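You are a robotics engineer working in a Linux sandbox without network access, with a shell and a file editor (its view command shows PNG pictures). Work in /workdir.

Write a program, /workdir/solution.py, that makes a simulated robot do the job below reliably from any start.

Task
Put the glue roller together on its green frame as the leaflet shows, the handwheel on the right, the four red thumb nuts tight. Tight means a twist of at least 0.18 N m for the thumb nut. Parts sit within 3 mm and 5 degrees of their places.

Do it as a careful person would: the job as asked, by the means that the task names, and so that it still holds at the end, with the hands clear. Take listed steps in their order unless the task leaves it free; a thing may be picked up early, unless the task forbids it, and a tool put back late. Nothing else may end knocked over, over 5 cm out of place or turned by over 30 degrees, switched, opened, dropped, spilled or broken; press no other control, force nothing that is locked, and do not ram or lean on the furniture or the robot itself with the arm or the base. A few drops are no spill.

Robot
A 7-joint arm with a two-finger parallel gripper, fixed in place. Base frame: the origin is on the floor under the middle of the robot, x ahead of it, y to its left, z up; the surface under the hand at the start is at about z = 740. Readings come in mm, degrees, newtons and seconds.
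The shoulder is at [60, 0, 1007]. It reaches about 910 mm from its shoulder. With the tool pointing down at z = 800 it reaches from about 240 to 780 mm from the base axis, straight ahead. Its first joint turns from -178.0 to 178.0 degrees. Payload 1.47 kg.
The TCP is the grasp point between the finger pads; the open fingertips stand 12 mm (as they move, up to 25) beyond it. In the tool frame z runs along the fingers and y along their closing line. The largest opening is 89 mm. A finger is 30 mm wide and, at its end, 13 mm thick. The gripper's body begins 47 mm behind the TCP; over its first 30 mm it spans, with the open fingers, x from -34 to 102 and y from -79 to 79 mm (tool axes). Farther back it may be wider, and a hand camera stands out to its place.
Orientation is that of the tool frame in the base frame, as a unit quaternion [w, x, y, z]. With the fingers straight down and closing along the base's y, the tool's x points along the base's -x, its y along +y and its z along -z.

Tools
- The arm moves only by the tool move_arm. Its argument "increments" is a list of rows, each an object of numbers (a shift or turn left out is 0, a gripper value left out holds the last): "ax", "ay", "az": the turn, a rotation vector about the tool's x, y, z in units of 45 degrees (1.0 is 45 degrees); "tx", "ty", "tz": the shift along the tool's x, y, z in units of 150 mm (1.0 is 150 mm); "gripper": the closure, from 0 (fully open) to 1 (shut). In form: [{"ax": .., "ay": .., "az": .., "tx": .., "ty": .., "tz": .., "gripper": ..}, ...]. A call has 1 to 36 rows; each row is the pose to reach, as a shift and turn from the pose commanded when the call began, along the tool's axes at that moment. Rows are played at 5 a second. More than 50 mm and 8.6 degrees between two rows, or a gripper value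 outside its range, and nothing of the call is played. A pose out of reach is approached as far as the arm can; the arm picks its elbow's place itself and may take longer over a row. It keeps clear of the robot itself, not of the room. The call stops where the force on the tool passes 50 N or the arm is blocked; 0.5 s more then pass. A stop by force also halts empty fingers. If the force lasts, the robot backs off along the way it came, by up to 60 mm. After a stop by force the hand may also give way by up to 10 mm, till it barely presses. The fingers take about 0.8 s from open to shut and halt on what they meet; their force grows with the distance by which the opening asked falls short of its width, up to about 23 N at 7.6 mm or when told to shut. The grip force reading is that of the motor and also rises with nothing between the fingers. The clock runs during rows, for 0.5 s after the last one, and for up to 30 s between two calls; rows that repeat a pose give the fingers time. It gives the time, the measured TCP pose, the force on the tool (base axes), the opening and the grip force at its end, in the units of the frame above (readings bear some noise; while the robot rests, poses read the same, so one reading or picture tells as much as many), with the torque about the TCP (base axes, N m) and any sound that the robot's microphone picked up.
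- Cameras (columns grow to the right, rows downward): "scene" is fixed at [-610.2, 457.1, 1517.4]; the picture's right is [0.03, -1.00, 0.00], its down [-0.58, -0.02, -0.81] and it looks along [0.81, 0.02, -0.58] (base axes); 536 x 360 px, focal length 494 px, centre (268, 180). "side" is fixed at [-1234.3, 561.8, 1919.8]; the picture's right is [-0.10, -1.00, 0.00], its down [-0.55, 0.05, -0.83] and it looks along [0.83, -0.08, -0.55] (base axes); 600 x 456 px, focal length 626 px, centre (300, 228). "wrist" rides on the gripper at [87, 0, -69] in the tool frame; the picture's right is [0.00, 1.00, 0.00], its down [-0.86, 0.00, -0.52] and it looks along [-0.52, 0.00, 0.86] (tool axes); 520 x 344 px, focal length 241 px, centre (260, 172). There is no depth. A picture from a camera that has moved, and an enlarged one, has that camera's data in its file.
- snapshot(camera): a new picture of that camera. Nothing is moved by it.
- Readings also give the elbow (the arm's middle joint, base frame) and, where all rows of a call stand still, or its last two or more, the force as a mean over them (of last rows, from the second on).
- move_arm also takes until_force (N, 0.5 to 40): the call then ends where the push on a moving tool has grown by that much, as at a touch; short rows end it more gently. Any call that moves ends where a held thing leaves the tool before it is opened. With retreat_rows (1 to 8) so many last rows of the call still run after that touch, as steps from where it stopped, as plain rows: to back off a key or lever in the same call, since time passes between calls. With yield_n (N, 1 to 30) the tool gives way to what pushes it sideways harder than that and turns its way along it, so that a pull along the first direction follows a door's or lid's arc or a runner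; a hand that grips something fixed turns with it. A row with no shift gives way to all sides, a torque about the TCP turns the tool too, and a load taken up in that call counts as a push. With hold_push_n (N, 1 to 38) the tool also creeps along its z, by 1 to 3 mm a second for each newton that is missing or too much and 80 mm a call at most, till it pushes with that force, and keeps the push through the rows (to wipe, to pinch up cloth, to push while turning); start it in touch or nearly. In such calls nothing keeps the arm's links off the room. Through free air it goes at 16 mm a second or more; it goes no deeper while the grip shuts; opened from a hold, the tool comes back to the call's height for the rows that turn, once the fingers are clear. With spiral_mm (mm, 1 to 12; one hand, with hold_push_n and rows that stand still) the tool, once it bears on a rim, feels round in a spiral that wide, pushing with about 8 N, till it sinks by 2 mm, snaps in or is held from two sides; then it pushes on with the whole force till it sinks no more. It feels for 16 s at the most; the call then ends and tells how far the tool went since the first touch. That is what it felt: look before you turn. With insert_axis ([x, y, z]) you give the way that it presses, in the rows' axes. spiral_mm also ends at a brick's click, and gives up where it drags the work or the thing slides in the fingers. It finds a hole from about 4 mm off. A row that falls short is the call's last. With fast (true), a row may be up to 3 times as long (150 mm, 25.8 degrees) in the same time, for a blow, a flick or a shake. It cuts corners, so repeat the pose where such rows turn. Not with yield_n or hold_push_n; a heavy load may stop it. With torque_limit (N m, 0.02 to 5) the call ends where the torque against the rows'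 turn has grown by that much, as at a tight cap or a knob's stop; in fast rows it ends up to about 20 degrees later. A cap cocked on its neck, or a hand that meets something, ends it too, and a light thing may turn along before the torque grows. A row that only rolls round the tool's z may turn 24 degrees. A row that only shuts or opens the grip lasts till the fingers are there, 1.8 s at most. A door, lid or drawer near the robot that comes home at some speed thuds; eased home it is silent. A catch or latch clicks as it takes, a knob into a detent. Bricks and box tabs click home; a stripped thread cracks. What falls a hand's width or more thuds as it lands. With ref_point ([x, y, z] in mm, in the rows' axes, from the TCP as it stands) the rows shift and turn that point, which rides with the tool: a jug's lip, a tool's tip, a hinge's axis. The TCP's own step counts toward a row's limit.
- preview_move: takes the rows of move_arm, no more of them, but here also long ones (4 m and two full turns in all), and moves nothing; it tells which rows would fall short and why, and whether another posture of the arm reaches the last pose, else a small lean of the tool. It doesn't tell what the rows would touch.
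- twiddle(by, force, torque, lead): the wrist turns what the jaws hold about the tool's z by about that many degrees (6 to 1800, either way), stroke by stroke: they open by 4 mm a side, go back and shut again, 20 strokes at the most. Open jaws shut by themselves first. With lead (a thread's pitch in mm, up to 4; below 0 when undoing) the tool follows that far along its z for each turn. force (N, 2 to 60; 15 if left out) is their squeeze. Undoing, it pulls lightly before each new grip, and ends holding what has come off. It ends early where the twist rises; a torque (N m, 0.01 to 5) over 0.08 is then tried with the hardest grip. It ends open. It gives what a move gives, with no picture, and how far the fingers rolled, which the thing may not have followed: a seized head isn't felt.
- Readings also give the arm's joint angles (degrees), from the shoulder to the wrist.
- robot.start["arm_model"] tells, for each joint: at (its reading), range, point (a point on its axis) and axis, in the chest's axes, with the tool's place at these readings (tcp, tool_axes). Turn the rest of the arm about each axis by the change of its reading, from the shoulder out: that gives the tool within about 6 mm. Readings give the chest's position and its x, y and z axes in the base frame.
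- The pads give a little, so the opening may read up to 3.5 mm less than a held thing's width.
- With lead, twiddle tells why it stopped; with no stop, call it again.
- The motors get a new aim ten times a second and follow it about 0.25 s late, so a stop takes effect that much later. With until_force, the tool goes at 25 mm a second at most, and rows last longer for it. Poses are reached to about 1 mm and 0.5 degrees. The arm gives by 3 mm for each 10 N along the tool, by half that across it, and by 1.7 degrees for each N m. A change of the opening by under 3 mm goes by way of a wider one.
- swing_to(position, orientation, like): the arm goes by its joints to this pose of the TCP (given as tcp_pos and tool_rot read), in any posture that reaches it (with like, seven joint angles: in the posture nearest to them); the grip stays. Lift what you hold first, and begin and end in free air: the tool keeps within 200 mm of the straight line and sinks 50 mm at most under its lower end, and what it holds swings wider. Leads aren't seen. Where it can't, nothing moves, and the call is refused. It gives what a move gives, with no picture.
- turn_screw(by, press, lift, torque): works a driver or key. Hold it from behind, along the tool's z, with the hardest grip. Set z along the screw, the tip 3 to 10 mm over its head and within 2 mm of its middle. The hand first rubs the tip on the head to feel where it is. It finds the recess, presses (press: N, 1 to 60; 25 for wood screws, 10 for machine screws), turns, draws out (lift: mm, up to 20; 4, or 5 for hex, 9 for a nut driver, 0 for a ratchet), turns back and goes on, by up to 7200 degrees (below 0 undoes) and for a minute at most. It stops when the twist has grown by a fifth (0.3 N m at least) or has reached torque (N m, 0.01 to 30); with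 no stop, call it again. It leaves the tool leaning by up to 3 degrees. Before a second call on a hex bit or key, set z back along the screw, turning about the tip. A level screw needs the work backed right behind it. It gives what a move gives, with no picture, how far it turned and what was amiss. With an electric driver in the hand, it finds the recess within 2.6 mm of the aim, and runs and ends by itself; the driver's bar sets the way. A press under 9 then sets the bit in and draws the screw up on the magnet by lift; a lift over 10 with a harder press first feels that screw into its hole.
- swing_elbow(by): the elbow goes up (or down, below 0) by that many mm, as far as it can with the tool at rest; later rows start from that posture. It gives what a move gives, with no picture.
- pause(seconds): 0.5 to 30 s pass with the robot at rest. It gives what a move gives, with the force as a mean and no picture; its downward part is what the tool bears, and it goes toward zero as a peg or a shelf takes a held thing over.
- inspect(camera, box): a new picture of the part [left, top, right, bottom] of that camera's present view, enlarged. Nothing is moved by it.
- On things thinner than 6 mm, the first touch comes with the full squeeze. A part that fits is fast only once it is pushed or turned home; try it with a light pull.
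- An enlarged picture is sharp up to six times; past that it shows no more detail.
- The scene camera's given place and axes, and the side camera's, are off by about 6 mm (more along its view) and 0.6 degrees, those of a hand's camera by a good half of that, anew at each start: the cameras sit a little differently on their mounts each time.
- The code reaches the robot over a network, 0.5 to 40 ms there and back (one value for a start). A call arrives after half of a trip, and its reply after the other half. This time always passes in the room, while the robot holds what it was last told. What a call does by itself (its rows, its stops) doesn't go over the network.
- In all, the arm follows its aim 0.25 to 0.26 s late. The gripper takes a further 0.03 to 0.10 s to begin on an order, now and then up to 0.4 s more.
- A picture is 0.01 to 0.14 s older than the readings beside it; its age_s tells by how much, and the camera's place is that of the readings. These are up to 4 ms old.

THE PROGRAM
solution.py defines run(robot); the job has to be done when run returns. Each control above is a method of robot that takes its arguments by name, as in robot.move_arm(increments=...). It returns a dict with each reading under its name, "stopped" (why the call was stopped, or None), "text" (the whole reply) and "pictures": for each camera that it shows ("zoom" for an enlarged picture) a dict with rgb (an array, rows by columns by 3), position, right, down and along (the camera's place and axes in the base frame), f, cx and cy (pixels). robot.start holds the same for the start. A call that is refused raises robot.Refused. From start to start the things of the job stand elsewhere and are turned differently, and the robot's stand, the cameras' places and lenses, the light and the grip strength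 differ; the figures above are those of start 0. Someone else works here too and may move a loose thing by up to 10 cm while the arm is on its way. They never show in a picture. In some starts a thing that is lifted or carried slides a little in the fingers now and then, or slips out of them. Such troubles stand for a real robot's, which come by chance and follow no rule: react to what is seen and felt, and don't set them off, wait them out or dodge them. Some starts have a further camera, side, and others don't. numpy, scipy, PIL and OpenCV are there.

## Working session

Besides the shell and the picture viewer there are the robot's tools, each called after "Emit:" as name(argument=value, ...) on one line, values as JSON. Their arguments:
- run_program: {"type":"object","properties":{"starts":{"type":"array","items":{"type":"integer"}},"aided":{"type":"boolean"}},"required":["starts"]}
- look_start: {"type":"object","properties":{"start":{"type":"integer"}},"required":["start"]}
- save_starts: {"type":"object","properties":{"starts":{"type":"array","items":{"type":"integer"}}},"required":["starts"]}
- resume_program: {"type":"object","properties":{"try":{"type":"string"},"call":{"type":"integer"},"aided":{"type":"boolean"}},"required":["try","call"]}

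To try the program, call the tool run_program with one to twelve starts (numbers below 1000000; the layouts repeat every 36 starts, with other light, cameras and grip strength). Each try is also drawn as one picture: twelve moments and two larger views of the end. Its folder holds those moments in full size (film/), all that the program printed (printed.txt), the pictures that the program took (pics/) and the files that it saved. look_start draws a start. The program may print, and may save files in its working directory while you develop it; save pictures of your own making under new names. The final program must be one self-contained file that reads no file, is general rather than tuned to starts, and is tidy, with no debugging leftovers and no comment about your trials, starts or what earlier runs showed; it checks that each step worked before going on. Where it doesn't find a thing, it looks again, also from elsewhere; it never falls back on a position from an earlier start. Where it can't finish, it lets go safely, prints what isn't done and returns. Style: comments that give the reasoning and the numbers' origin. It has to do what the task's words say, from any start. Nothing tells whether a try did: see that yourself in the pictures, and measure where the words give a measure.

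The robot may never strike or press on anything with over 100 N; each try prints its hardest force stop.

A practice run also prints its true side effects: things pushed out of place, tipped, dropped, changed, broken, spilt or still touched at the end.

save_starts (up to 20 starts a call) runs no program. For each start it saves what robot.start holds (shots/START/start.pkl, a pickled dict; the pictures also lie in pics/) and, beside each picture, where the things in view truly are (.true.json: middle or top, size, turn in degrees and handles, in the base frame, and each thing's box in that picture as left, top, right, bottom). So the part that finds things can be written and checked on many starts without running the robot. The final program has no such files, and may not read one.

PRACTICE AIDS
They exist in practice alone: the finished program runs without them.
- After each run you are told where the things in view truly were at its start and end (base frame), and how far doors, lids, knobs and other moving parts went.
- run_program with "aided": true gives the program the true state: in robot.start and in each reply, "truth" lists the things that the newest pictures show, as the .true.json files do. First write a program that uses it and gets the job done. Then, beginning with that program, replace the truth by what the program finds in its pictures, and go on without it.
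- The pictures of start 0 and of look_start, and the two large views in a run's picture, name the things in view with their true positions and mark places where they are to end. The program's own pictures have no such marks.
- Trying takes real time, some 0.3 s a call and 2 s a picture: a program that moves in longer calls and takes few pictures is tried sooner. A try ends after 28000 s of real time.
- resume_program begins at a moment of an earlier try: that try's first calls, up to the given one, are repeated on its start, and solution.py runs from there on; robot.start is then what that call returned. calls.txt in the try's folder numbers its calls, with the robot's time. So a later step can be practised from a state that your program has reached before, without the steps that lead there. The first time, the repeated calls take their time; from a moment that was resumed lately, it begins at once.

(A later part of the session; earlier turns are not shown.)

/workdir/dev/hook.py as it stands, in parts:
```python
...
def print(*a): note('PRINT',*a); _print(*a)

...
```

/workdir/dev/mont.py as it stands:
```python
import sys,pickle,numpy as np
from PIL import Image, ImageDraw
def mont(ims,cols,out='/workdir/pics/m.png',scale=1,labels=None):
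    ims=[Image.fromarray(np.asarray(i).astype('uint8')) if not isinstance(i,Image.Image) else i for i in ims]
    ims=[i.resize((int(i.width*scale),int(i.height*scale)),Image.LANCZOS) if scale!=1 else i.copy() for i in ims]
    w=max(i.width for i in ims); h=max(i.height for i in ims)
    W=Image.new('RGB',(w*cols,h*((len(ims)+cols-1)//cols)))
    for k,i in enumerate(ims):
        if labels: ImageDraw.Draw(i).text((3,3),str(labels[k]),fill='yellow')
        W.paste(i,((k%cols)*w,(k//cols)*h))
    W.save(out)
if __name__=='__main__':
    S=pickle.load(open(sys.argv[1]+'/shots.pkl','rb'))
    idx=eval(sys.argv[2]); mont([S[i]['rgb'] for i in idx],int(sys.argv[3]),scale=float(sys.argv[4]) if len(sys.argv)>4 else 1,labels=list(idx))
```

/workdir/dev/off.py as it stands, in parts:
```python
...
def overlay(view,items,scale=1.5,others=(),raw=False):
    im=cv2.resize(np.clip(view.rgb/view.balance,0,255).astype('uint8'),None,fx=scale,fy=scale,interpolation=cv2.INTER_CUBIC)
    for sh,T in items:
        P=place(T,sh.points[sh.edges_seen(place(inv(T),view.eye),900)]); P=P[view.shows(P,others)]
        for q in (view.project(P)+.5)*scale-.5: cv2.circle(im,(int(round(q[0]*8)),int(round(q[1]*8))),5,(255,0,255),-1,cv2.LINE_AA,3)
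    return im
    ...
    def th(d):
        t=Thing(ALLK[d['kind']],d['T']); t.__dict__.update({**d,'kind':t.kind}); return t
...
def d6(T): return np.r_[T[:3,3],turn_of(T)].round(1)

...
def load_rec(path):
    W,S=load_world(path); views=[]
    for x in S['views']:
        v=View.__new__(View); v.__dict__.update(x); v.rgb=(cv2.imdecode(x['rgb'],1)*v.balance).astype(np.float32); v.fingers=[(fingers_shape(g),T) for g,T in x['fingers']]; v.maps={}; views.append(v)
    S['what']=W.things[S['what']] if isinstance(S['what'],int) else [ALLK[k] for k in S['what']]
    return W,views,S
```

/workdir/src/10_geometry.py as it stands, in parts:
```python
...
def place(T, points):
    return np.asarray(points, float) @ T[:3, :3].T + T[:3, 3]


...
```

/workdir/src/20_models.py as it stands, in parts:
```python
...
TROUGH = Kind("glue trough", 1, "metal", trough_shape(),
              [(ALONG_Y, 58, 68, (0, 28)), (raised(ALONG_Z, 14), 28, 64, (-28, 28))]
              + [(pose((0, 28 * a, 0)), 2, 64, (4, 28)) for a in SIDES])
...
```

```bash
cd /workdir && cat src/80_job.py dev/hook.py dev/drop.py dev/off.py dev/L
```

```text
# ---------------------------------------------------------------- the job

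class Job(Fitter):
    """Works through the leaflet, and puts right what goes wrong on the way."""

    def do(self, step):
        trouble, troubles = None, 0
        for _ in range(60):
            try:
                if trouble:
                    self.recover(trouble)
                    trouble = None
                if self.advance(step):
                    return
            except (Trouble, self.robot.Refused) as new:
                print(f"{step.kind.name}: {new}")
                trouble, troubles = new, troubles + 1
                if troubles == 12:
                    break
        raise Failure(f"the {step.kind.name} could not be fitted")

    def advance(self, step):
        """One look or move toward a step; returns whether it is done."""
        world, kind = self.world, step.kind
        parts = [t for t in world.loose() if t.kind is kind]
        if not parts:
            self.find([kind], self.uncovered)
            if not any(t.kind is kind for t in world.loose()):
                raise Failure(f"no {kind.name} is to be seen")
            return False
        for thing in parts:
            if step.is_over_seat(thing, world) and (kind is NUT or not thing.examined):
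                thing.home = self.check_seat(step, thing) if kind is not NUT else self.screw_on(step, thing)
                return thing.home
        if not any(t.examined for t in parts):
            self.examine(min(parts, key=lambda t: (t.strayed, kind.turns(t.T))))
            return False
        plan, to_seat = plan_step(self.arm, world, step)
        if not plan.thing.examined:
            self.examine(plan.thing)
            return False
        note('plan', plan.thing.kind.name, 'seat' if to_seat else 'aside', plan.cost, plan.play, plan.grip.width)
        origin = plan.thing.middle
        self.take(plan)
        if to_seat:
            self.insert(step, plan.goal)
        else:
            self.set_down(plan.goal)
        if plan.thing.kind is FEED:
            self.look_under(origin)
        return False

    def look_under(self, spot):
        """The feed table may have hidden small parts, and those it lay on may have shifted."""
        world = self.world
        self.uncovered = spot
        under = [t for t in world.loose() if norm((t.middle - spot)[:2]) < FEED.radius + 15 and t.kind.radius < 25]
        world.things = [t for t in world.things if t not in under]
        if any(map(world.lacks, PARTS)):
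            self.find([kind for kind in PARTS for _ in range(world.lacks(kind))], spot, fallen=False)

    def screw_on(self, step, nut):
        if not nut.examined:
            self.check_seat(step, nut)
        nut.examined = False
        twist = self.tighten(nut)
        if not self.check_seat(step, nut) or twist < TIGHT:
            raise Trouble(f"a thumb nut is not down and tight; it bore {twist:.2f} N m")
        return True

    def recover(self, trouble):
        """Draws back, frees the hand, and finds what has gone astray."""
        arm, world, thing = self.arm, self.world, self.held
        lost = [t for t in getattr(trouble, "things", []) if t in world.things]
        near = lost[0].middle if lost else arm.at[:3, 3]
        world.things = [t for t in world.things if t not in lost]
        if thing and not self.holding():
            thing.T, self.held = arm.at @ self.hold, None
            for other in world.loose():  # it may have struck these
                if norm((other.middle - thing.middle)[:2]) < thing.kind.radius + other.kind.radius + 50:
                    other.examined, other.strayed = False, True
            if not any(step.kind is thing.kind and step.is_over_seat(thing, world) for step in STEPS):
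                world.things.remove(thing)
                lost.append(thing)
        if arm.at[2, 3] < world.level + CRUISE + 60:
            self.shift(40 * UP, stride=3, until_force=15)
        if self.held:
            self.put_away()
        if lost:
            self.find([t.kind for t in lost], near)

    def put_away(self):
        """Sets the held thing down, as it is held, in a free place."""
        arm, world, thing = self.arm, self.world, self.held
        space, boxes = world.space(thing), hand_boxes(self.width, RELEASE_PLAY)
        for goals in [goals for turns in range(3) for goals in free_places(arm, world, thing, turns)]:
            tools = np.array([goal @ inv(self.hold) for goal in goals])
            costs = posture_costs(arm, tools)
            for i in np.argsort(costs)[:np.isfinite(costs).sum()]:
                if space.lift_needed(boxes, tools[i], 1.5) < 4:
                    return self.set_down(goals[i])
        self.set_down(thing.T)

    def stand_clear(self):
        """Frees the hand, if it still holds something, and takes it up out of the way."""
        try:
            if self.holding():
                self.put_away()
            self.held = None
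            if self.world:
                for T in self.way_out(self.arm.aim, self.world.space()):
                    self.arm.go(T, stride=15)
                self.open_wide()
        except (Failure, self.robot.Refused) as trouble:
            print(f"Could not take the hand clear: {trouble}")


def run(robot):
    job, todo = Job(robot), list(STEPS)
    try:
        job.survey()
        job.uncovered = job.world.frame.middle
        while todo:
            note('==', todo[0].kind.name, job.arm.reply['time'])
            job.do(todo[0])
            todo.pop(0)
        # Tightening one nut may have eased the other on its bridge bar.
        twists = [job.tighten(t) for t in job.world.things if t.kind is NUT]
        print("The glue roller is together; the thumb nuts bore", ", ".join(f"{t:.2f}" for t in twists), "N m.")
    except (Failure, robot.Refused) as trouble:
        print(f"Stopped: {trouble}. Not done:", ", ".join(s.kind.name for s in todo) or "the nuts' last check")
    job.stand_clear()
import pickle,time
np.set_printoptions(suppress=True,precision=2,linewidth=200)
KINDS={k.name:k for k in PARTS}
def true_pose(t):
    k=KINDS[t['name']]; return pose(t['centre'],(0,0,t['yaw']))@pose(-k.shape.middle)
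WOODEN_RESTS=[CRADLE,REST_UNDER[WIPER],REST_UNDER[BRIDGE],FEED_REST]
def true_world(truth,F):
    W=World(Thing(FRAME,F))
    for t in truth:
        if t['name'] in KINDS: W.things.append(Thing(KINDS[t['name']],true_pose(t)))
    for k,p in zip([0,0,1,2,3],[(-280,-80),(-280,5),(0,120),(360,100),(400,-45)]): W.things.append(Thing(WOODEN_RESTS[k],F@pose((*p,0))))
    W.clutter=place(F,[(x,158+z*.305,z) for x in range(-575,-140,5) for z in range(0,295,5)])
    W.walls=[(F[:3,1],F[:3,1]@F[:3,3]+295),(F[:3,0],F[:3,0]@F[:3,3]+726)]
    W.top=np.array([[-620,640],[-160,270.]])
    return W
def frame_of(truth):
    w=[t for t in truth if t['name']=='orange wiper bar'][0]
    return pose([*w['centre'][:2],740],(0,0,w['yaw']))@pose((0,-120,0))
NPIC=[0]
def keep(view,items,name,others=()):
    im=np.ascontiguousarray(np.clip(view.rgb/view.balance,0,255).astype('uint8'))
    for sh,T in items:
        P=place(T,sh.points[sh.edges_seen(place(inv(T),view.eye),900)]); P=P[view.shows(P,others)]
        for q in view.project(P): cv2.circle(im,(int(round(q[0]*8)),int(round(q[1]*8))),5,(255,0,255),-1,cv2.LINE_AA,3)
    cv2.imwrite(f'v{NPIC[0]:03d}_{name}.jpg',im[...,::-1]); note('#v',NPIC[0]); NPIC[0]+=1
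def d6(T): return np.r_[T[:3,3],turn_of(T)].round(1).tolist()
def note(*a): print('  ',*[round(float(x),2) if isinstance(x,(float,np.floating)) else x for x in a])
_go=Arm.go
def _go2(self,goal,**o):
    a=self.aim.copy()
    try: return _go(self,goal,**o)
    except Trouble as e:
        note('GO FAILED',str(e),'from',a[:3,3],heading_and_lean(a),'to',goal[:3,3],heading_and_lean(goal),'posture',self.posture(goal),'at',self.at[:3,3],heading_and_lean(self.at),self.reply['joint angles'],self.force,self.gap); raise
Arm.go=_go2

_read=Arm.read; STAT=dict(aside=0,swings=0,back=0)
def _read2(self,reply):
    r=_read(self,reply)
    if hasattr(self,'span'):
        STAT['aside']=max(STAT['aside'],round(self.elbow_aside())); STAT['back']=max(STAT['back'],round(float(self.posture(self.at).behind)))
        t=reply.get('text','')
        for l in t.split('\n'):
            if any(w in l.lower() for w in ('sound','heard','thud','crack','click')) and not l.startswith('truth'): note('SOUND',l[:150])
        if reply.get('stopped') and 'as much as was asked' not in reply['stopped'] and 'push' not in reply['stopped'] and 'touch' not in reply['stopped'] and 'twist' not in reply['stopped']: note('STOP',reply['stopped'][:170],'gap',self.gap,self.at[:3,3])
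    return r
Arm.read=_read2
_re=Arm.raise_elbow
def _re2(self):
    a=self.elbow_aside(); _re(self)
    if a>70: STAT['swings']+=1; note('elbow',a,'->',self.elbow_aside())
Arm.raise_elbow=_re2
_survey=Surveyor.survey
def _survey2(self):
    _survey(self); note('found',len(self.world.things),'lacks',[k.name for k in PARTS if self.world.lacks(k)],d6(self.mount))
Surveyor.survey=_survey2
_find=Surveyor.find
def _find2(self,kinds,near,**o):
    old=list(self.world.things); _find(self,kinds,near,**o)
    note('FIND',[k.name for k in kinds],'->',[(t.kind.name,d6(inv(self.world.frame.T)@t.T)) for t in self.world.things if t not in old])
Surveyor.find=_find2
_run=run
LOG=[]
def note(*a):
    s=' '.join(str(round(float(x),2) if isinstance(x,(float,np.floating)) else x) for x in a); LOG.append(s)
    with open('log.txt','a') as f: f.write(s+'\n')
_print=print
def print(*a): note('PRINT',*a); _print(*a)

import io,os
ALLK={k.name:k for k in PARTS+[FRAME]+WOODEN_RESTS}
def dump_state(job,path):
    W=job.world; th=lambda t:{**t.__dict__,'kind':t.kind.name}
    pickle.dump(dict(frame=th(W.frame),things=[th(t) for t in W.things],world={k:v for k,v in W.__dict__.items() if k not in('frame','things')},
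        job={k:v for k,v in job.__dict__.items() if k in('mount','balance','uncovered')},arm={k:v for k,v in job.arm.__dict__.items() if k not in('robot','reply')}),open(path,'wb'))
def load_state(job,path):
    S=pickle.load(open(path,'rb'))
    def th(d):
        t=Thing(ALLK[d['kind']],d['T']); t.__dict__.update({**d,'kind':t.kind}); return t
    job.world=World(th(S['frame'])); job.world.things=[th(d) for d in S['things']]; job.world.__dict__.update(S['world']); job.__dict__.update(S['job']); job.arm.__dict__.update(S['arm'])
NREC=[0]
def record(tag,job,what,views):
    W=job.world; th=lambda t:{**t.__dict__,'kind':t.kind.name}
    vs=[{**{k:v for k,v in w.__dict__.items() if k not in('rgb','maps','fingers')},'rgb':cv2.imencode('.png',np.clip(w.rgb/w.balance+.5,0,255).astype('uint8'))[1],'fingers':[(round(w.gap),T) for _,T in w.fingers]} for w in views]
    pickle.dump(dict(frame=th(W.frame),things=[th(t) for t in W.things],world={k:v for k,v in W.__dict__.items() if k not in('frame','things')},
        what=W.things.index(what) if isinstance(what,Thing) else [k.name for k in what],views=vs,at=job.arm.at,hold=job.hold,width=getattr(job,'width',0),truth=job.robot.truth),open(f'rec{NREC[0]:03d}_{tag}.pkl','wb'))
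    note('#v rec',NREC[0]); NREC[0]+=1
_shoot=Hand.shoot
def _shoot2(self,*a,**k):
    v=_shoot(self,*a,**k); v.gap=self.arm.gap; return v
Hand.shoot=_shoot2
class Timed:
    def __init__(s,r): s.r=r; s.t=Counter(); s.n=Counter(); s.start=r.start; s.truth=None; s.Refused=r.Refused
    def __getattr__(s,k):
        def f(**a):
            t=time.time()
            try:
                r=getattr(s.r,k)(**a)
                if k=='inspect': s.truth=r.get('truth')
                return r
            finally: s.t[k]+=time.time()-t; s.n[k]+=1
        return f
_do=Job.do; SKIP=[0]
def _do2(self,step):
    i=STEPS.index(step)
    if i<SKIP[0]: return
    dump_state(self,f'state{i}.pkl'); note('checkpoint',i,'call',sum(self.robot.n.values()),'real',round(time.time()-T0)); return _do(self,step)
Job.do=_do2
T0=time.time()
def run(robot):
    robot=Timed(robot)
    if 'RESUME' in globals():
        path,SKIP[0],start=RESUME; robot.start={**pickle.load(open(f'/workdir/shots/{start%36}/start.pkl','rb')),**{k:v for k,v in robot.start.items() if k!='pictures'}}
        Surveyor.survey=lambda self:load_state(self,f'/workdir/{path}/state{SKIP[0]}.pkl')
    try: _run(robot)
    finally: _print(STAT,round(time.time()-T0),{k:(robot.n[k],round(v)) for k,v in robot.t.items()})

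# dev only: let go of things on purpose, to practise recovery
_take=Fitter.take; DROPS=Counter()
def _take2(self,plan):
    _take(self,plan)
    if not hasattr(self,'rng'): self.rng=np.random.default_rng(int(abs(self.robot.start['tcp_pos'][0]*10)))
    k=plan.thing.kind; rng=self.rng
    p={BRASS:.35,TROUGH:.4,STEEL:.3,FEED:.4,WIPER:.6,SPACER:.3,RUBBER:.3,BLACK:.3,BRIDGE:.3,NUT:.25}[k]
    if DROPS[k]>=1 or rng.random()>p: return
    DROPS[k]+=1; mode=rng.choice(['lift','lift','top','mid'])
    if k.rolls or k is FEED: mode='lift'
    if mode!='lift':
        T=self.way_out(self.arm.aim,self.world.space(self.held))[1]
        self.travel(T)
        if mode=='mid':
            P=pose((plan.goal-T)[:3,3]*[1,1,0]*rng.uniform(.2,.5))@T
            if self.arm.reaches(P) and self.world.space(self.held).free(self.boxes(),P,10): self.arm.go(P)
    self.arm.go(self.arm.aim@spin(1,rng.uniform(-7,7))@spin(0,rng.uniform(-5,5)))
    note('DROP',k.name,mode,d6(inv(self.world.frame.T)@self.arm.at@self.hold))
    self.arm.fingers(self.width+12); self.arm.fingers(0); self.carry()
Fitter.take=_take2
import sys,glob,pickle,time; sys.path.insert(0,'/workdir/dev')
from mont import mont
for f in sorted(glob.glob('/workdir/src/*.py')): exec(compile(open(f).read(),f,'exec'))
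np.set_printoptions(suppress=True,precision=2,linewidth=170)
KINDS={k.name:k for k in [BRASS,TROUGH,STEEL,FEED,WIPER,SPACER,RUBBER,BLACK,BRIDGE,NUT]}
allT=pickle.load(open('/workdir/dev/allT.pkl','rb'))
def true_pose(t):
    k=KINDS[t['name']]; return pose(t['centre'],(0,0,t['yaw']))@pose(-k.shape.middle)
def overlay(view,items,scale=1.5,others=(),raw=False):
    im=cv2.resize(np.clip(view.rgb/view.balance,0,255).astype('uint8'),None,fx=scale,fy=scale,interpolation=cv2.INTER_CUBIC)
    for sh,T in items:
        P=place(T,sh.points[sh.edges_seen(place(inv(T),view.eye),900)]); P=P[view.shows(P,others)]
        for q in (view.project(P)+.5)*scale-.5: cv2.circle(im,(int(round(q[0]*8)),int(round(q[1]*8))),5,(255,0,255),-1,cv2.LINE_AA,3)
    return im
def mkview(p,mount=np.eye(4)): return View(p,mount,(fingers_shape(round(p['gap'])),p['at']))
WOODEN_RESTS=[CRADLE,REST_UNDER[WIPER],REST_UNDER[BRIDGE],FEED_REST]
def true_world(truth,F):
    W=World(Thing(FRAME,F))
    for t in truth:
        if t['name'] in KINDS: W.things.append(Thing(KINDS[t['name']],true_pose(t)))
    for k,p in zip([0,0,1,2,3],[(-280,-80),(-280,5),(0,120),(360,100),(400,-45)]): W.things.append(Thing(WOODEN_RESTS[k],F@pose((*p,0))))
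    W.clutter=place(F,[(x,158+z*.305,z) for x in range(-575,-140,5) for z in range(0,295,5)])
    W.walls=[(F[:3,1],F[:3,1]@F[:3,3]+295),(F[:3,0],F[:3,0]@F[:3,3]+726)]
    W.top=np.array([[-620,620],[-160,270.]]); W.leaflet[(BENCH_GRID[0,:,0]>-575)&(BENCH_GRID[0,:,0]<-140)]=158
    W.bench=W.on_top(place(F,BENCH_GRID.reshape(-1,3))).reshape(W.bench.shape); W.bench[cells(place(inv(F),W.space().points))]=False
    return W
def frame_of(truth):
    w=[t for t in truth if t['name']=='orange wiper bar'][0]
    return pose([*w['centre'][:2],740],(0,0,w['yaw']))@pose((0,-120,0))
def load_scan(d):
    F,top,walls,clutter,vs=pickle.load(open(d+'/scan.pkl','rb')); views=[]
    for x in vs:
        v=View.__new__(View); v.__dict__.update(x); v.rgb=(x['rgb']*v.balance).astype(np.float32); v.fingers=[(fingers_shape(89),x['fingers'])]; v.maps={}; views.append(v)
    W=World(Thing(FRAME,F)); W.top,W.walls,W.clutter=top,walls,clutter
    h=Surveyor.__new__(Surveyor); h.world=W; h.map_bench(views); h.map_leaflet()
    return W,views
import json
from PIL import Image
ALLK={k.name:k for k in PARTS+[FRAME]+WOODEN_RESTS}
def load_world(path):
    S=pickle.load(open(path,'rb'))
    def th(d):
        t=Thing(ALLK[d['kind']],d['T']); t.__dict__.update({**d,'kind':t.kind}); return t
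    W=World(th(S['frame'])); W.things=[th(d) for d in S['things']]; W.__dict__.update(S['world']); return W,S
_small={}
def raw_of(d,n):
    sm=lambda f:cv2.resize(cv2.imread(f),(52,34),interpolation=cv2.INTER_AREA).astype(float)
    if d not in _small: pics=sorted(glob.glob(d+'/pics/*zoom.png')); _small[d]=pics,np.array([sm(f) for f in pics])
    pics,small=_small[d]; return pics[np.abs(small-sm(glob.glob(f'{d}/v{int(n):03d}*')[0])).mean((1,2,3)).argmin()]
def view_of(f,mount,gap=89):
    j=json.load(open(f[:-3]+'json')); j['rgb']=np.array(Image.open(f).convert('RGB')); v=View(j,mount)
    return v
def arm_of(s):
    class R: start=pickle.load(open(f'/workdir/shots/{s%36}/start.pkl','rb'))
    return Arm(R)
def d6(T): return np.r_[T[:3,3],turn_of(T)].round(1)

def note(*a): print('  ',*[round(float(x),2) if isinstance(x,(float,np.floating)) else x for x in a])
def keep(*a): pass
def record(*a): pass
def load_rec(path):
    W,S=load_world(path); views=[]
    for x in S['views']:
        v=View.__new__(View); v.__dict__.update(x); v.rgb=(cv2.imdecode(x['rgb'],1)*v.balance).astype(np.float32); v.fingers=[(fingers_shape(g),T) for g,T in x['fingers']]; v.maps={}; views.append(v)
    S['what']=W.things[S['what']] if isinstance(S['what'],int) else [ALLK[k] for k in S['what']]
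    return W,views,S
#!/bin/bash
grep -v '^#v\|^home \|^elbow\|^homed\|^checkpoint\|^STOP stopped in row .*left the tool' /workdir/runs/$1/log.txt | sed 's/np.float64//g; s/; the commanded pose is now the measured one//; s/the arm was stopped: stopped in //; s/ bearing block//g; s/array//g; s/  */ /g; s/\(\.[0-9][0-9]\)[0-9]*/\1/g' | cut -c1-${2:-200}
```

```bash
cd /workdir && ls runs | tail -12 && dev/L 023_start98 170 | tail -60
```

```text
022_start92
022_start94
022_start96
022_start98
023_start107
023_start112
023_start53
023_start63
023_start74
023_start84
023_start96
023_start98
SOUND heard: thud
PRINT white spacer block: the white spacer block slipped out of the fingers
suspects [(672, [183.5, 141.0, 9.7]), (672, [183.5, 141.0, 9.7]), (124, [-186.3, 14.7, 74.1]), (114, [-193.4, -1.4, 74.1]), (87, [-196.1, -10.1, 2.2]), (28, [-207.5, -89.
examined white spacer block [-0.1, 0.6, -0.1, 0.0, -0.0, 0.0] 0.95 3 [182.9, 141.1, 9.6, 68.6, -69.7, 68.5] 1
FIND ['white spacer block'] -> [('white spacer block', [182.9, 141.1, 9.7, 68.6, -69.7, 68.5])]
examined white spacer block [-0.0, 0.3, 73.0, -179.9, -1.0, -0.1] 0.93 3 [270.0, -82.0, 73.0, -148.3, -101.8, -0.0] 0
plan white spacer block seat 3.2 8 20
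last look [-0.0, -0.5, 0.0, -0.0, -0.0, 0.1] 0.95
in hand False 0.67 [0.3, 0.2, 0.0, 0.0, -0.0, -0.0] 0.78 [1.0, 0.2, 0.8, 0.2, -0.2, 0.0]
fall 0.0
down [-0.1, 0.2, -61.9, -0.2, -0.2, 0.1] [-0.35 -1.2 0.6 ]
down [-0.1, 0.3, -0.9, -0.1, -0.0, 0.1] [-0.28 -0.28 0.8 ]
seat [0.2, 0.0, 0.2, 0.0, 0.1, -0.2] 0.97 2
== white spacer block 1753.1
PRINT white spacer block: there is no room to take hold of the white spacer block and seat it
suspects [(721, [182.1, 67.2, 9.7]), (721, [182.1, 67.2, 9.7]), (43, [396.4, 44.0, -8.1])]
examined white spacer block [-0.1, -0.3, -0.1, -0.1, 0.0, 0.0] 0.92 3 [181.8, 67.1, 9.7, -70.1, -68.8, -70.0] 1
FIND ['white spacer block'] -> [('white spacer block', [181.8, 67.1, 9.7, -70.1, -68.8, -70.0])]
PRINT white spacer block: there is no room to take hold of the white spacer block and seat it
suspects [(739, [182.1, 67.1, 9.7]), (737, [182.1, 67.1, 9.7])]
examined white spacer block [0.0, 0.7, 0.0, -0.0, 0.0, 180.0] 0.93 3 [181.4, 67.1, 9.7, -70.0, -68.8, -70.0] 1
FIND ['white spacer block'] -> [('white spacer block', [181.4, 67.1, 9.7, -70.0, -68.8, -70.0])]
PRINT white spacer block: there is no room to take hold of the white spacer block and seat it
suspects [(720, [182.0, 66.9, 9.7]), (720, [182.0, 66.9, 9.7])]
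examined white spacer block [-0.1, -0.4, 0.1, 0.0, 0.1, 180.0] 0.92 3 [181.6, 67.0, 9.7, -68.6, 69.7, 68.6] 1
FIND ['white spacer block'] -> [('white spacer block', [181.6, 67.0, 9.7, -68.6, 69.7, 68.6])]
PRINT white spacer block: there is no room to take hold of the white spacer block and seat it
suspects [(770, [182.4, 66.9, 10.1]), (745, [182.2, 67.1, 9.7]), (75, [388.4, 59.5, 19.5])]
examined white spacer block [-1.0, -0.7, 74.2, 3.1, -179.8, -0.1] 0.95 3 [183.0, 141.1, 9.0, 70.2, 68.7, -69.8] 1
FIND ['white spacer block'] -> [('white spacer block', [183.0, 141.1, 9.9, 70.2, 68.7, -69.8])]
PRINT white spacer block: there is no room to take hold of the white spacer block and seat it
suspects [(696, [183.2, 141.2, 9.7]), (696, [183.2, 141.2, 9.7]), (625, [182.1, 67.3, 9.7])]
examined white spacer block [-0.8, 0.2, 0.1, 0.2, -0.1, -179.7] 0.94 3 [183.0, 141.1, 8.9, 70.1, 68.7, -69.7] 1
FIND ['white spacer block'] -> [('white spacer block', [183.0, 141.1, 9.9, 70.1, 68.7, -69.7])]
PRINT white spacer block: there is no room to take hold of the white spacer block and seat it
suspects [(738, [183.3, 141.0, 9.7]), (734, [182.1, 67.0, 9.7])]
examined white spacer block [0.8, -0.3, -0.2, -0.1, 0.0, -179.8] 0.94 3 [183.0, 141.2, 8.9, 68.5, -69.9, 68.7] 1
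FIND ['white spacer block'] -> [('white spacer block', [183.0, 141.2, 9.9, 68.5, -69.9, 68.7])]
PRINT white spacer block: there is no room to take hold of the white spacer block and seat it
suspects [(716, [182.2, 67.0, 9.7]), (716, [182.2, 67.0, 9.7])]
examined white spacer block [-0.1, -0.6, 0.3, -0.3, 0.0, -0.0] 0.91 3 [181.6, 67.3, 9.6, -70.0, -68.8, -70.0] 1
FIND ['white spacer block'] -> [('white spacer block', [181.6, 67.3, 9.7, -70.0, -68.8, -70.0])]
PRINT white spacer block: there is no room to take hold of the white spacer block and seat it
suspects [(711, [183.2, 140.9, 9.7]), (711, [182.2, 66.9, 9.7]), (52, [369.0, 102.5, 87.1])]
examined white spacer block [-0.9, 0.3, 73.8, -0.4, 179.9, -0.2] 0.93 3 [181.9, 67.1, 8.8, -68.6, 69.5, 68.5] 1
FIND ['white spacer block'] -> [('white spacer block', [181.9, 67.1, 9.8, -68.6, 69.5, 68.5])]
PRINT white spacer block: there is no room to take hold of the white spacer block and seat it
suspects [(709, [182.0, 67.1, 9.7]), (709, [182.0, 67.1, 9.7])]
examined white spacer block [-0.1, -0.4, -0.1, 0.3, 0.0, -0.0] 0.92 3 [181.6, 67.0, 9.7, -69.8, -69.0, -69.8] 1
FIND ['white spacer block'] -> [('white spacer block', [181.6, 67.0, 9.7, -69.8, -69.0, -69.8])]
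PRINT white spacer block: there is no room to take hold of the white spacer block and seat it
suspects [(727, [182.1, 67.0, 9.7]), (726, [182.1, 67.0, 9.7])]
examined white spacer block [-1.2, -0.6, 74.1, -0.2, -179.9, -0.2] 0.95 3 [183.0, 141.1, 8.5, 70.1, 68.8, -69.9] 1
FIND ['white spacer block'] -> [('white spacer block', [183.0, 141.1, 9.8, 70.1, 68.8, -69.9])]
PRINT white spacer block: there is no room to take hold of the white spacer block and seat it
suspects [(750, [182.0, 67.1, 9.7]), (750, [182.0, 67.1, 9.7])]
examined white spacer block [-0.7, -0.6, 74.1, -0.1, -180.0, -0.1] 0.92 3 [182.7, 141.2, 8.9, 70.1, 68.8, -70.0] 1
FIND ['white spacer block'] -> [('white spacer block', [182.7, 141.2, 9.7, 70.1, 68.8, -70.0])]
PRINT white spacer block: there is no room to take hold of the white spacer block and seat it
PRINT Stopped: the white spacer block could not be fitted. Not done: white spacer block, rubber roller, black, black, bridge bar, bridge bar, thumb nut, thumb nut, thumb 
```

```bash
cd /workdir && ls runs/023_start53 | grep -c rec; grep -h -B3 'in hand' runs/023_start*/log.txt | grep -v '^#v [0-9]' | grep -A3 'plan glue trough' | grep 'in hand' | sed 's/np.float64//g' | cut -c1-150; for s in 107 98 84 74 96 53 63 112; do echo $s; awk '/^plan /{k=$2" "$3} /^#v rec/{r=$3} /^in hand/{ if (k ~ /glue trough/) print r, $0}' runs/023_start$s/log.txt | cut -c1-150; done
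```

```text
57
107
6 in hand True 0.57 [0.0, -0.1, -0.0, -0.0, 0.0, -0.0] 0.72 [-1.0, -0.4, 5.9, -0.1, 0.7, -0.1]
7 in hand False 0.6 [-0.0, 0.0, -0.0, 0.0, 0.0, -0.0] 0.69 [-0.2, 0.6, 4.0, -0.0, -1.6, -0.0]
98
6 in hand True 0.65 [-0.2, -0.7, 0.0, 0.0, -0.0, -0.0] 0.8 [-1.1, -0.6, -0.0, 0.1, 0.4, -0.2]
7 in hand False 0.59 [0.0, 0.3, 0.0, -0.0, -0.0, 0.0] 0.68 [-1.6, 0.3, 1.2, -0.0, 2.1, 0.3]
8 in hand True 0.49 [-0.2, -0.0, -0.0, 0.0, 0.0, 0.0] 0.8 [-1.7, 0.4, 1.9, 0.3, 1.8, 0.1]
11 in hand False 0.51 [0.0, 0.1, 0.0, -0.0, -0.0, 0.0] 0.61 [-1.6, 0.4, 1.0, -0.1, 2.4, 0.1]
12 in hand False 0.66 [0.3, 0.2, 0.1, -0.0, -0.1, -0.0] 0.73 [-1.2, 0.4, 2.5, 0.1, 1.6, -0.1]
13 in hand False 0.63 [0.2, -0.1, -0.0, 0.0, -0.0, -0.0] 0.67 [8.1, 0.1, -2.9, -0.0, -23.6, 0.1]
84
74
8 in hand True 0.44 [-0.1, 0.2, 0.0, 0.0, -0.0, -0.0] 0.65 [0.4, 0.4, 4.1, 0.1, 0.4, -0.1]
14 in hand True 0.36 [0.1, 0.1, -0.0, -0.0, -0.1, 0.0] 0.62 [-1.5, 0.1, 1.2, -0.3, -0.2, 0.4]
15 in hand False 0.63 [0.1, 0.2, 0.0, 0.0, -0.0, -0.0] 0.62 [2.1, -0.0, 4.4, -0.1, -1.7, -0.0]
16 in hand False 0.69 [-0.5, 0.4, 0.0, -0.0, -0.0, 0.0] 0.76 [-2.1, 0.3, -0.2, -0.1, 0.2, 0.0]
20 in hand False 0.65 [-0.2, 0.3, -0.0, 0.0, 0.1, 0.0] 0.72 [-0.6, 0.4, 0.1, 0.0, 0.0, 0.0]
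96
6 in hand False 0.22 [0.0, 0.0, -0.0, -0.0, -0.0, 0.0] 0.39 [-7.2, -0.0, 1.7, -0.0, 25.8, -0.0]
11 in hand False 0.71 [0.0, -0.2, 0.0, 0.0, -0.0, -0.0] 0.7 [0.3, -0.2, -0.0, 0.0, -0.1, 0.0]
53
3 in hand True 0.49 [-0.1, -0.1, 0.0, -0.0, 0.0, 0.0] 0.65 [-0.2, 0.0, 3.1, 0.1, 0.2, 0.0]
4 in hand True 0.43 [-0.1, 0.1, -0.0, 0.0, 0.0, 0.0] 0.61 [6.5, -0.1, 7.3, 0.0, -29.5, 0.1]
5 in hand False 0.21 [0.1, -0.0, 0.0, 0.0, -0.0, -0.0] 0.47 [-5.4, 0.1, 5.5, -0.0, 25.8, -0.0]
6 in hand True 0.48 [-0.2, 0.0, -0.1, 0.0, 0.1, 0.0] 0.63 [3.0, -0.0, -1.2, 0.0, -8.9, -0.0]
7 in hand True 0.32 [-0.1, -0.3, -0.0, 0.0, -0.0, 0.0] 0.69 [-4.7, 0.3, 1.7, -0.0, 13.8, 0.0]
8 in hand False 0.61 [-0.4, 0.0, -0.1, 0.0, 0.1, -0.0] 0.56 [1.7, -0.2, 0.3, -0.0, -9.7, 0.0]
63
6 in hand True 0.49 [0.0, 0.3, -0.0, -0.0, 0.0, 0.0] 0.8 [-1.9, 0.0, 2.4, -0.2, 0.1, 0.1]
11 in hand True 0.4 [0.1, 0.0, 0.0, 0.0, 0.0, 0.0] 0.63 [-1.3, 0.4, 5.4, 0.0, -0.5, -0.0]
112
4 in hand False 0.53 [0.2, -0.4, -0.0, 0.0, -0.0, -0.0] 0.58 [0.5, -0.3, -0.7, 0.1, -0.2, 0.1]
```

```bash
cd /workdir && cat > dev/trhold.py <<'E'
from off import *
ims=[]
for f in sorted(glob.glob('/workdir/runs/023*/rec*_hold.pkl')):
    W,views,S=load_rec(f); th=S['what']
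    if th.kind is not TROUGH: continue
    tr=[t for t in S['truth'] or [] if t['name']==th.kind.name]
    at,hold=S['at'],S['hold']
    c=place(inv(at),tr[0]['centre'])-place(hold,th.kind.shape.middle) if tr else None
    print(f[13:-9],S['width'],d6(hold),'true-believed',c, {k:v for k,v in tr[0].items() if k in('yaw','tilt','size')} if tr else '')
    ims.append(overlay(views[0],[(th.kind.shape,at@hold)],1))
print(tr)
mont(ims[:12],3,'/workdir/pics/m.png') if 0 else cv2.imwrite('/workdir/pics/m.png',np.vstack([np.hstack([cv2.resize(i,(520,344)) for i in ims[k:k+3]]) for k in (0,6,15,18)])[...,::-1])
E
cd dev && python3 trhold.py
```

```text
/023_start107/rec006 2 [  10.4   28.    47.5 -179.3    0.   -15.7] true-believed [-0.03 -1.29 -0.33] {'size': [136.0, 58.0, 28.0], 'yaw': -165.0, 'tilt': 1}
/023_start107/rec007 58 [ -22.     0.    34.9 -180.     0.    -0.2] true-believed [ 0.18  0.41 -0.52] {'size': [136.0, 58.0, 28.0], 'yaw': -45.0, 'tilt': 0}
/023_start112/rec004 58 [ -3.6   0.   40.1 179.3  -0.  -15.8] true-believed [ 0.98  0.17 -0.81] {'size': [136.0, 58.0, 28.0], 'yaw': -45.0, 'tilt': 0}
/023_start53/rec003 2 [ 27.2  28.   36.9 180.   -0.   -0.1] true-believed [ 0.27 -0.84  1.44] {'size': [136.0, 58.0, 28.0], 'yaw': 135.0, 'tilt': 1}
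/023_start53/rec004 58 [-34.8   0.   30.9   0.  179.9   0. ] true-believed [-1.79 -0.27 -0.1 ] {'size': [136.0, 58.0, 28.0], 'yaw': 135.0, 'tilt': 0}
/023_start53/rec005 58 [-39.    0.   17.    0.  150.4   0. ] true-believed [-5.21  0.26 14.25] {'size': [136.0, 58.0, 28.0], 'yaw': -45.0, 'tilt': 32}
/023_start53/rec006 58 [ -34.9    0.    30.  -180.     0.    -0.4] true-believed [-0.47  0.03  3.08] {'size': [136.0, 58.0, 28.0], 'yaw': -45.0, 'tilt': 4}
/023_start53/rec007 58 [ -36.1    0.    23.  -179.4    0.   -14.3] true-believed [-1.66 -0.32  9.9 ] {'size': [136.0, 58.0, 28.0], 'yaw': 135.0, 'tilt': 13}
/023_start53/rec008 58 [-35.3   0.   29.8   0.  179.9   0. ] true-believed [-0.77  0.    2.34] {'size': [136.0, 58.0, 28.0], 'yaw': 135.0, 'tilt': 2}
/023_start63/rec006 2 [ 34.7  28.   33.1 180.   -0.   -0.4] true-believed [-0.53 -0.15  0.54] {'size': [136.0, 58.0, 28.0], 'yaw': -135.0, 'tilt': 0}
/023_start63/rec011 58 [-27.8   0.   30.7   0.  179.9   0. ] true-believed [0.64 0.27 0.84] {'size': [136.0, 58.0, 28.0], 'yaw': -45.0, 'tilt': 2}
/023_start74/rec008 2 [ -0.8  28.   33.5 180.   -0.   -0.1] true-believed [ 1.12 -0.1  -0.78] {'size': [136.0, 58.0, 28.0], 'yaw': 90.0, 'tilt': 0}
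/023_start74/rec014 58 [-1.7  0.   9.7  0.  39.9  0. ] true-believed [-0.7   0.04  0.52] {'size': [136.0, 58.0, 28.0], 'yaw': 172.0, 'tilt': 90}
/023_start74/rec015 58 [-14.1   0.   63.8   0.   90.1   0. ] true-believed [-0.29 -0.26 -0.92] {'size': [136.0, 58.0, 28.0], 'yaw': 72.0, 'tilt': 90}
/023_start74/rec016 58 [-15.4   0.   31.4   0.  140.1   0. ] true-believed [-1.45  0.2  -0.28] {'size': [136.0, 58.0, 28.0], 'yaw': -90.0, 'tilt': 0}
/023_start74/rec020 58 [-28.4   0.   30.    0.  179.7   0. ] true-believed [-1.12 -0.28  1.31] {'size': [136.0, 58.0, 28.0], 'yaw': 90.0, 'tilt': 2}
/023_start96/rec006 2 [   0.1   28.    34.1 -180.     0.    -0. ] true-believed [ 313.7  -389.48   84.47] {'size': [136.0, 58.0, 28.0], 'yaw': -44.0, 'tilt': 0}
/023_start96/rec011 58 [ -28.1    0.    44.2 -180.     0.    -0.2] true-believed [ 0.12 -0.29  0.57] {'size': [136.0, 58.0, 28.0], 'yaw': -45.0, 'tilt': 1}
/023_start98/rec006 2 [ -11.5   28.    30.3 -177.3    0.   -31.2] true-believed [ 0.1 -0.4  0.5] {'size': [136.0, 58.0, 28.0], 'yaw': -135.0, 'tilt': 0}
/023_start98/rec007 58 [-27.6   0.   29.9 180.   -0.   -0.4] true-believed [-1.03 -0.22  3.09] {'size': [136.0, 58.0, 28.0], 'yaw': -45.0, 'tilt': 3}
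/023_start98/rec008 58 [-27.6   0.   30.  180.   -0.   -0.3] true-believed [-0.95  0.67  1.85] {'size': [136.0, 58.0, 28.0], 'yaw': -135.0, 'tilt': 2}
/023_start98/rec011 58 [-27.6   0.   29.3 180.   -0.   -0.1] true-believed [-0.81 -0.13  3.54] {'size': [136.0, 58.0, 28.0], 'yaw': -45.0, 'tilt': 3}
/023_start98/rec012 58 [-27.5   0.   29.3 180.   -0.   -0.1] true-believed [-0.76  0.2   1.33] {'size': [136.0, 58.0, 28.0], 'yaw': -135.0, 'tilt': 1}
/023_start98/rec013 58 [-27.2   0.   32.7 180.   -0.   -0.3] true-believed [-0.4  -0.09  0.78] {'size': [136.0, 58.0, 28.0], 'yaw': -45.0, 'tilt': 0}
[{'name': 'glue trough', 'centre': [384.0, 481.0, 928.0], 'size': [136.0, 58.0, 28.0], 'yaw': -45.0, 'tilt': 0, 'foot_top_z': [914.0, 943.0]}]
```

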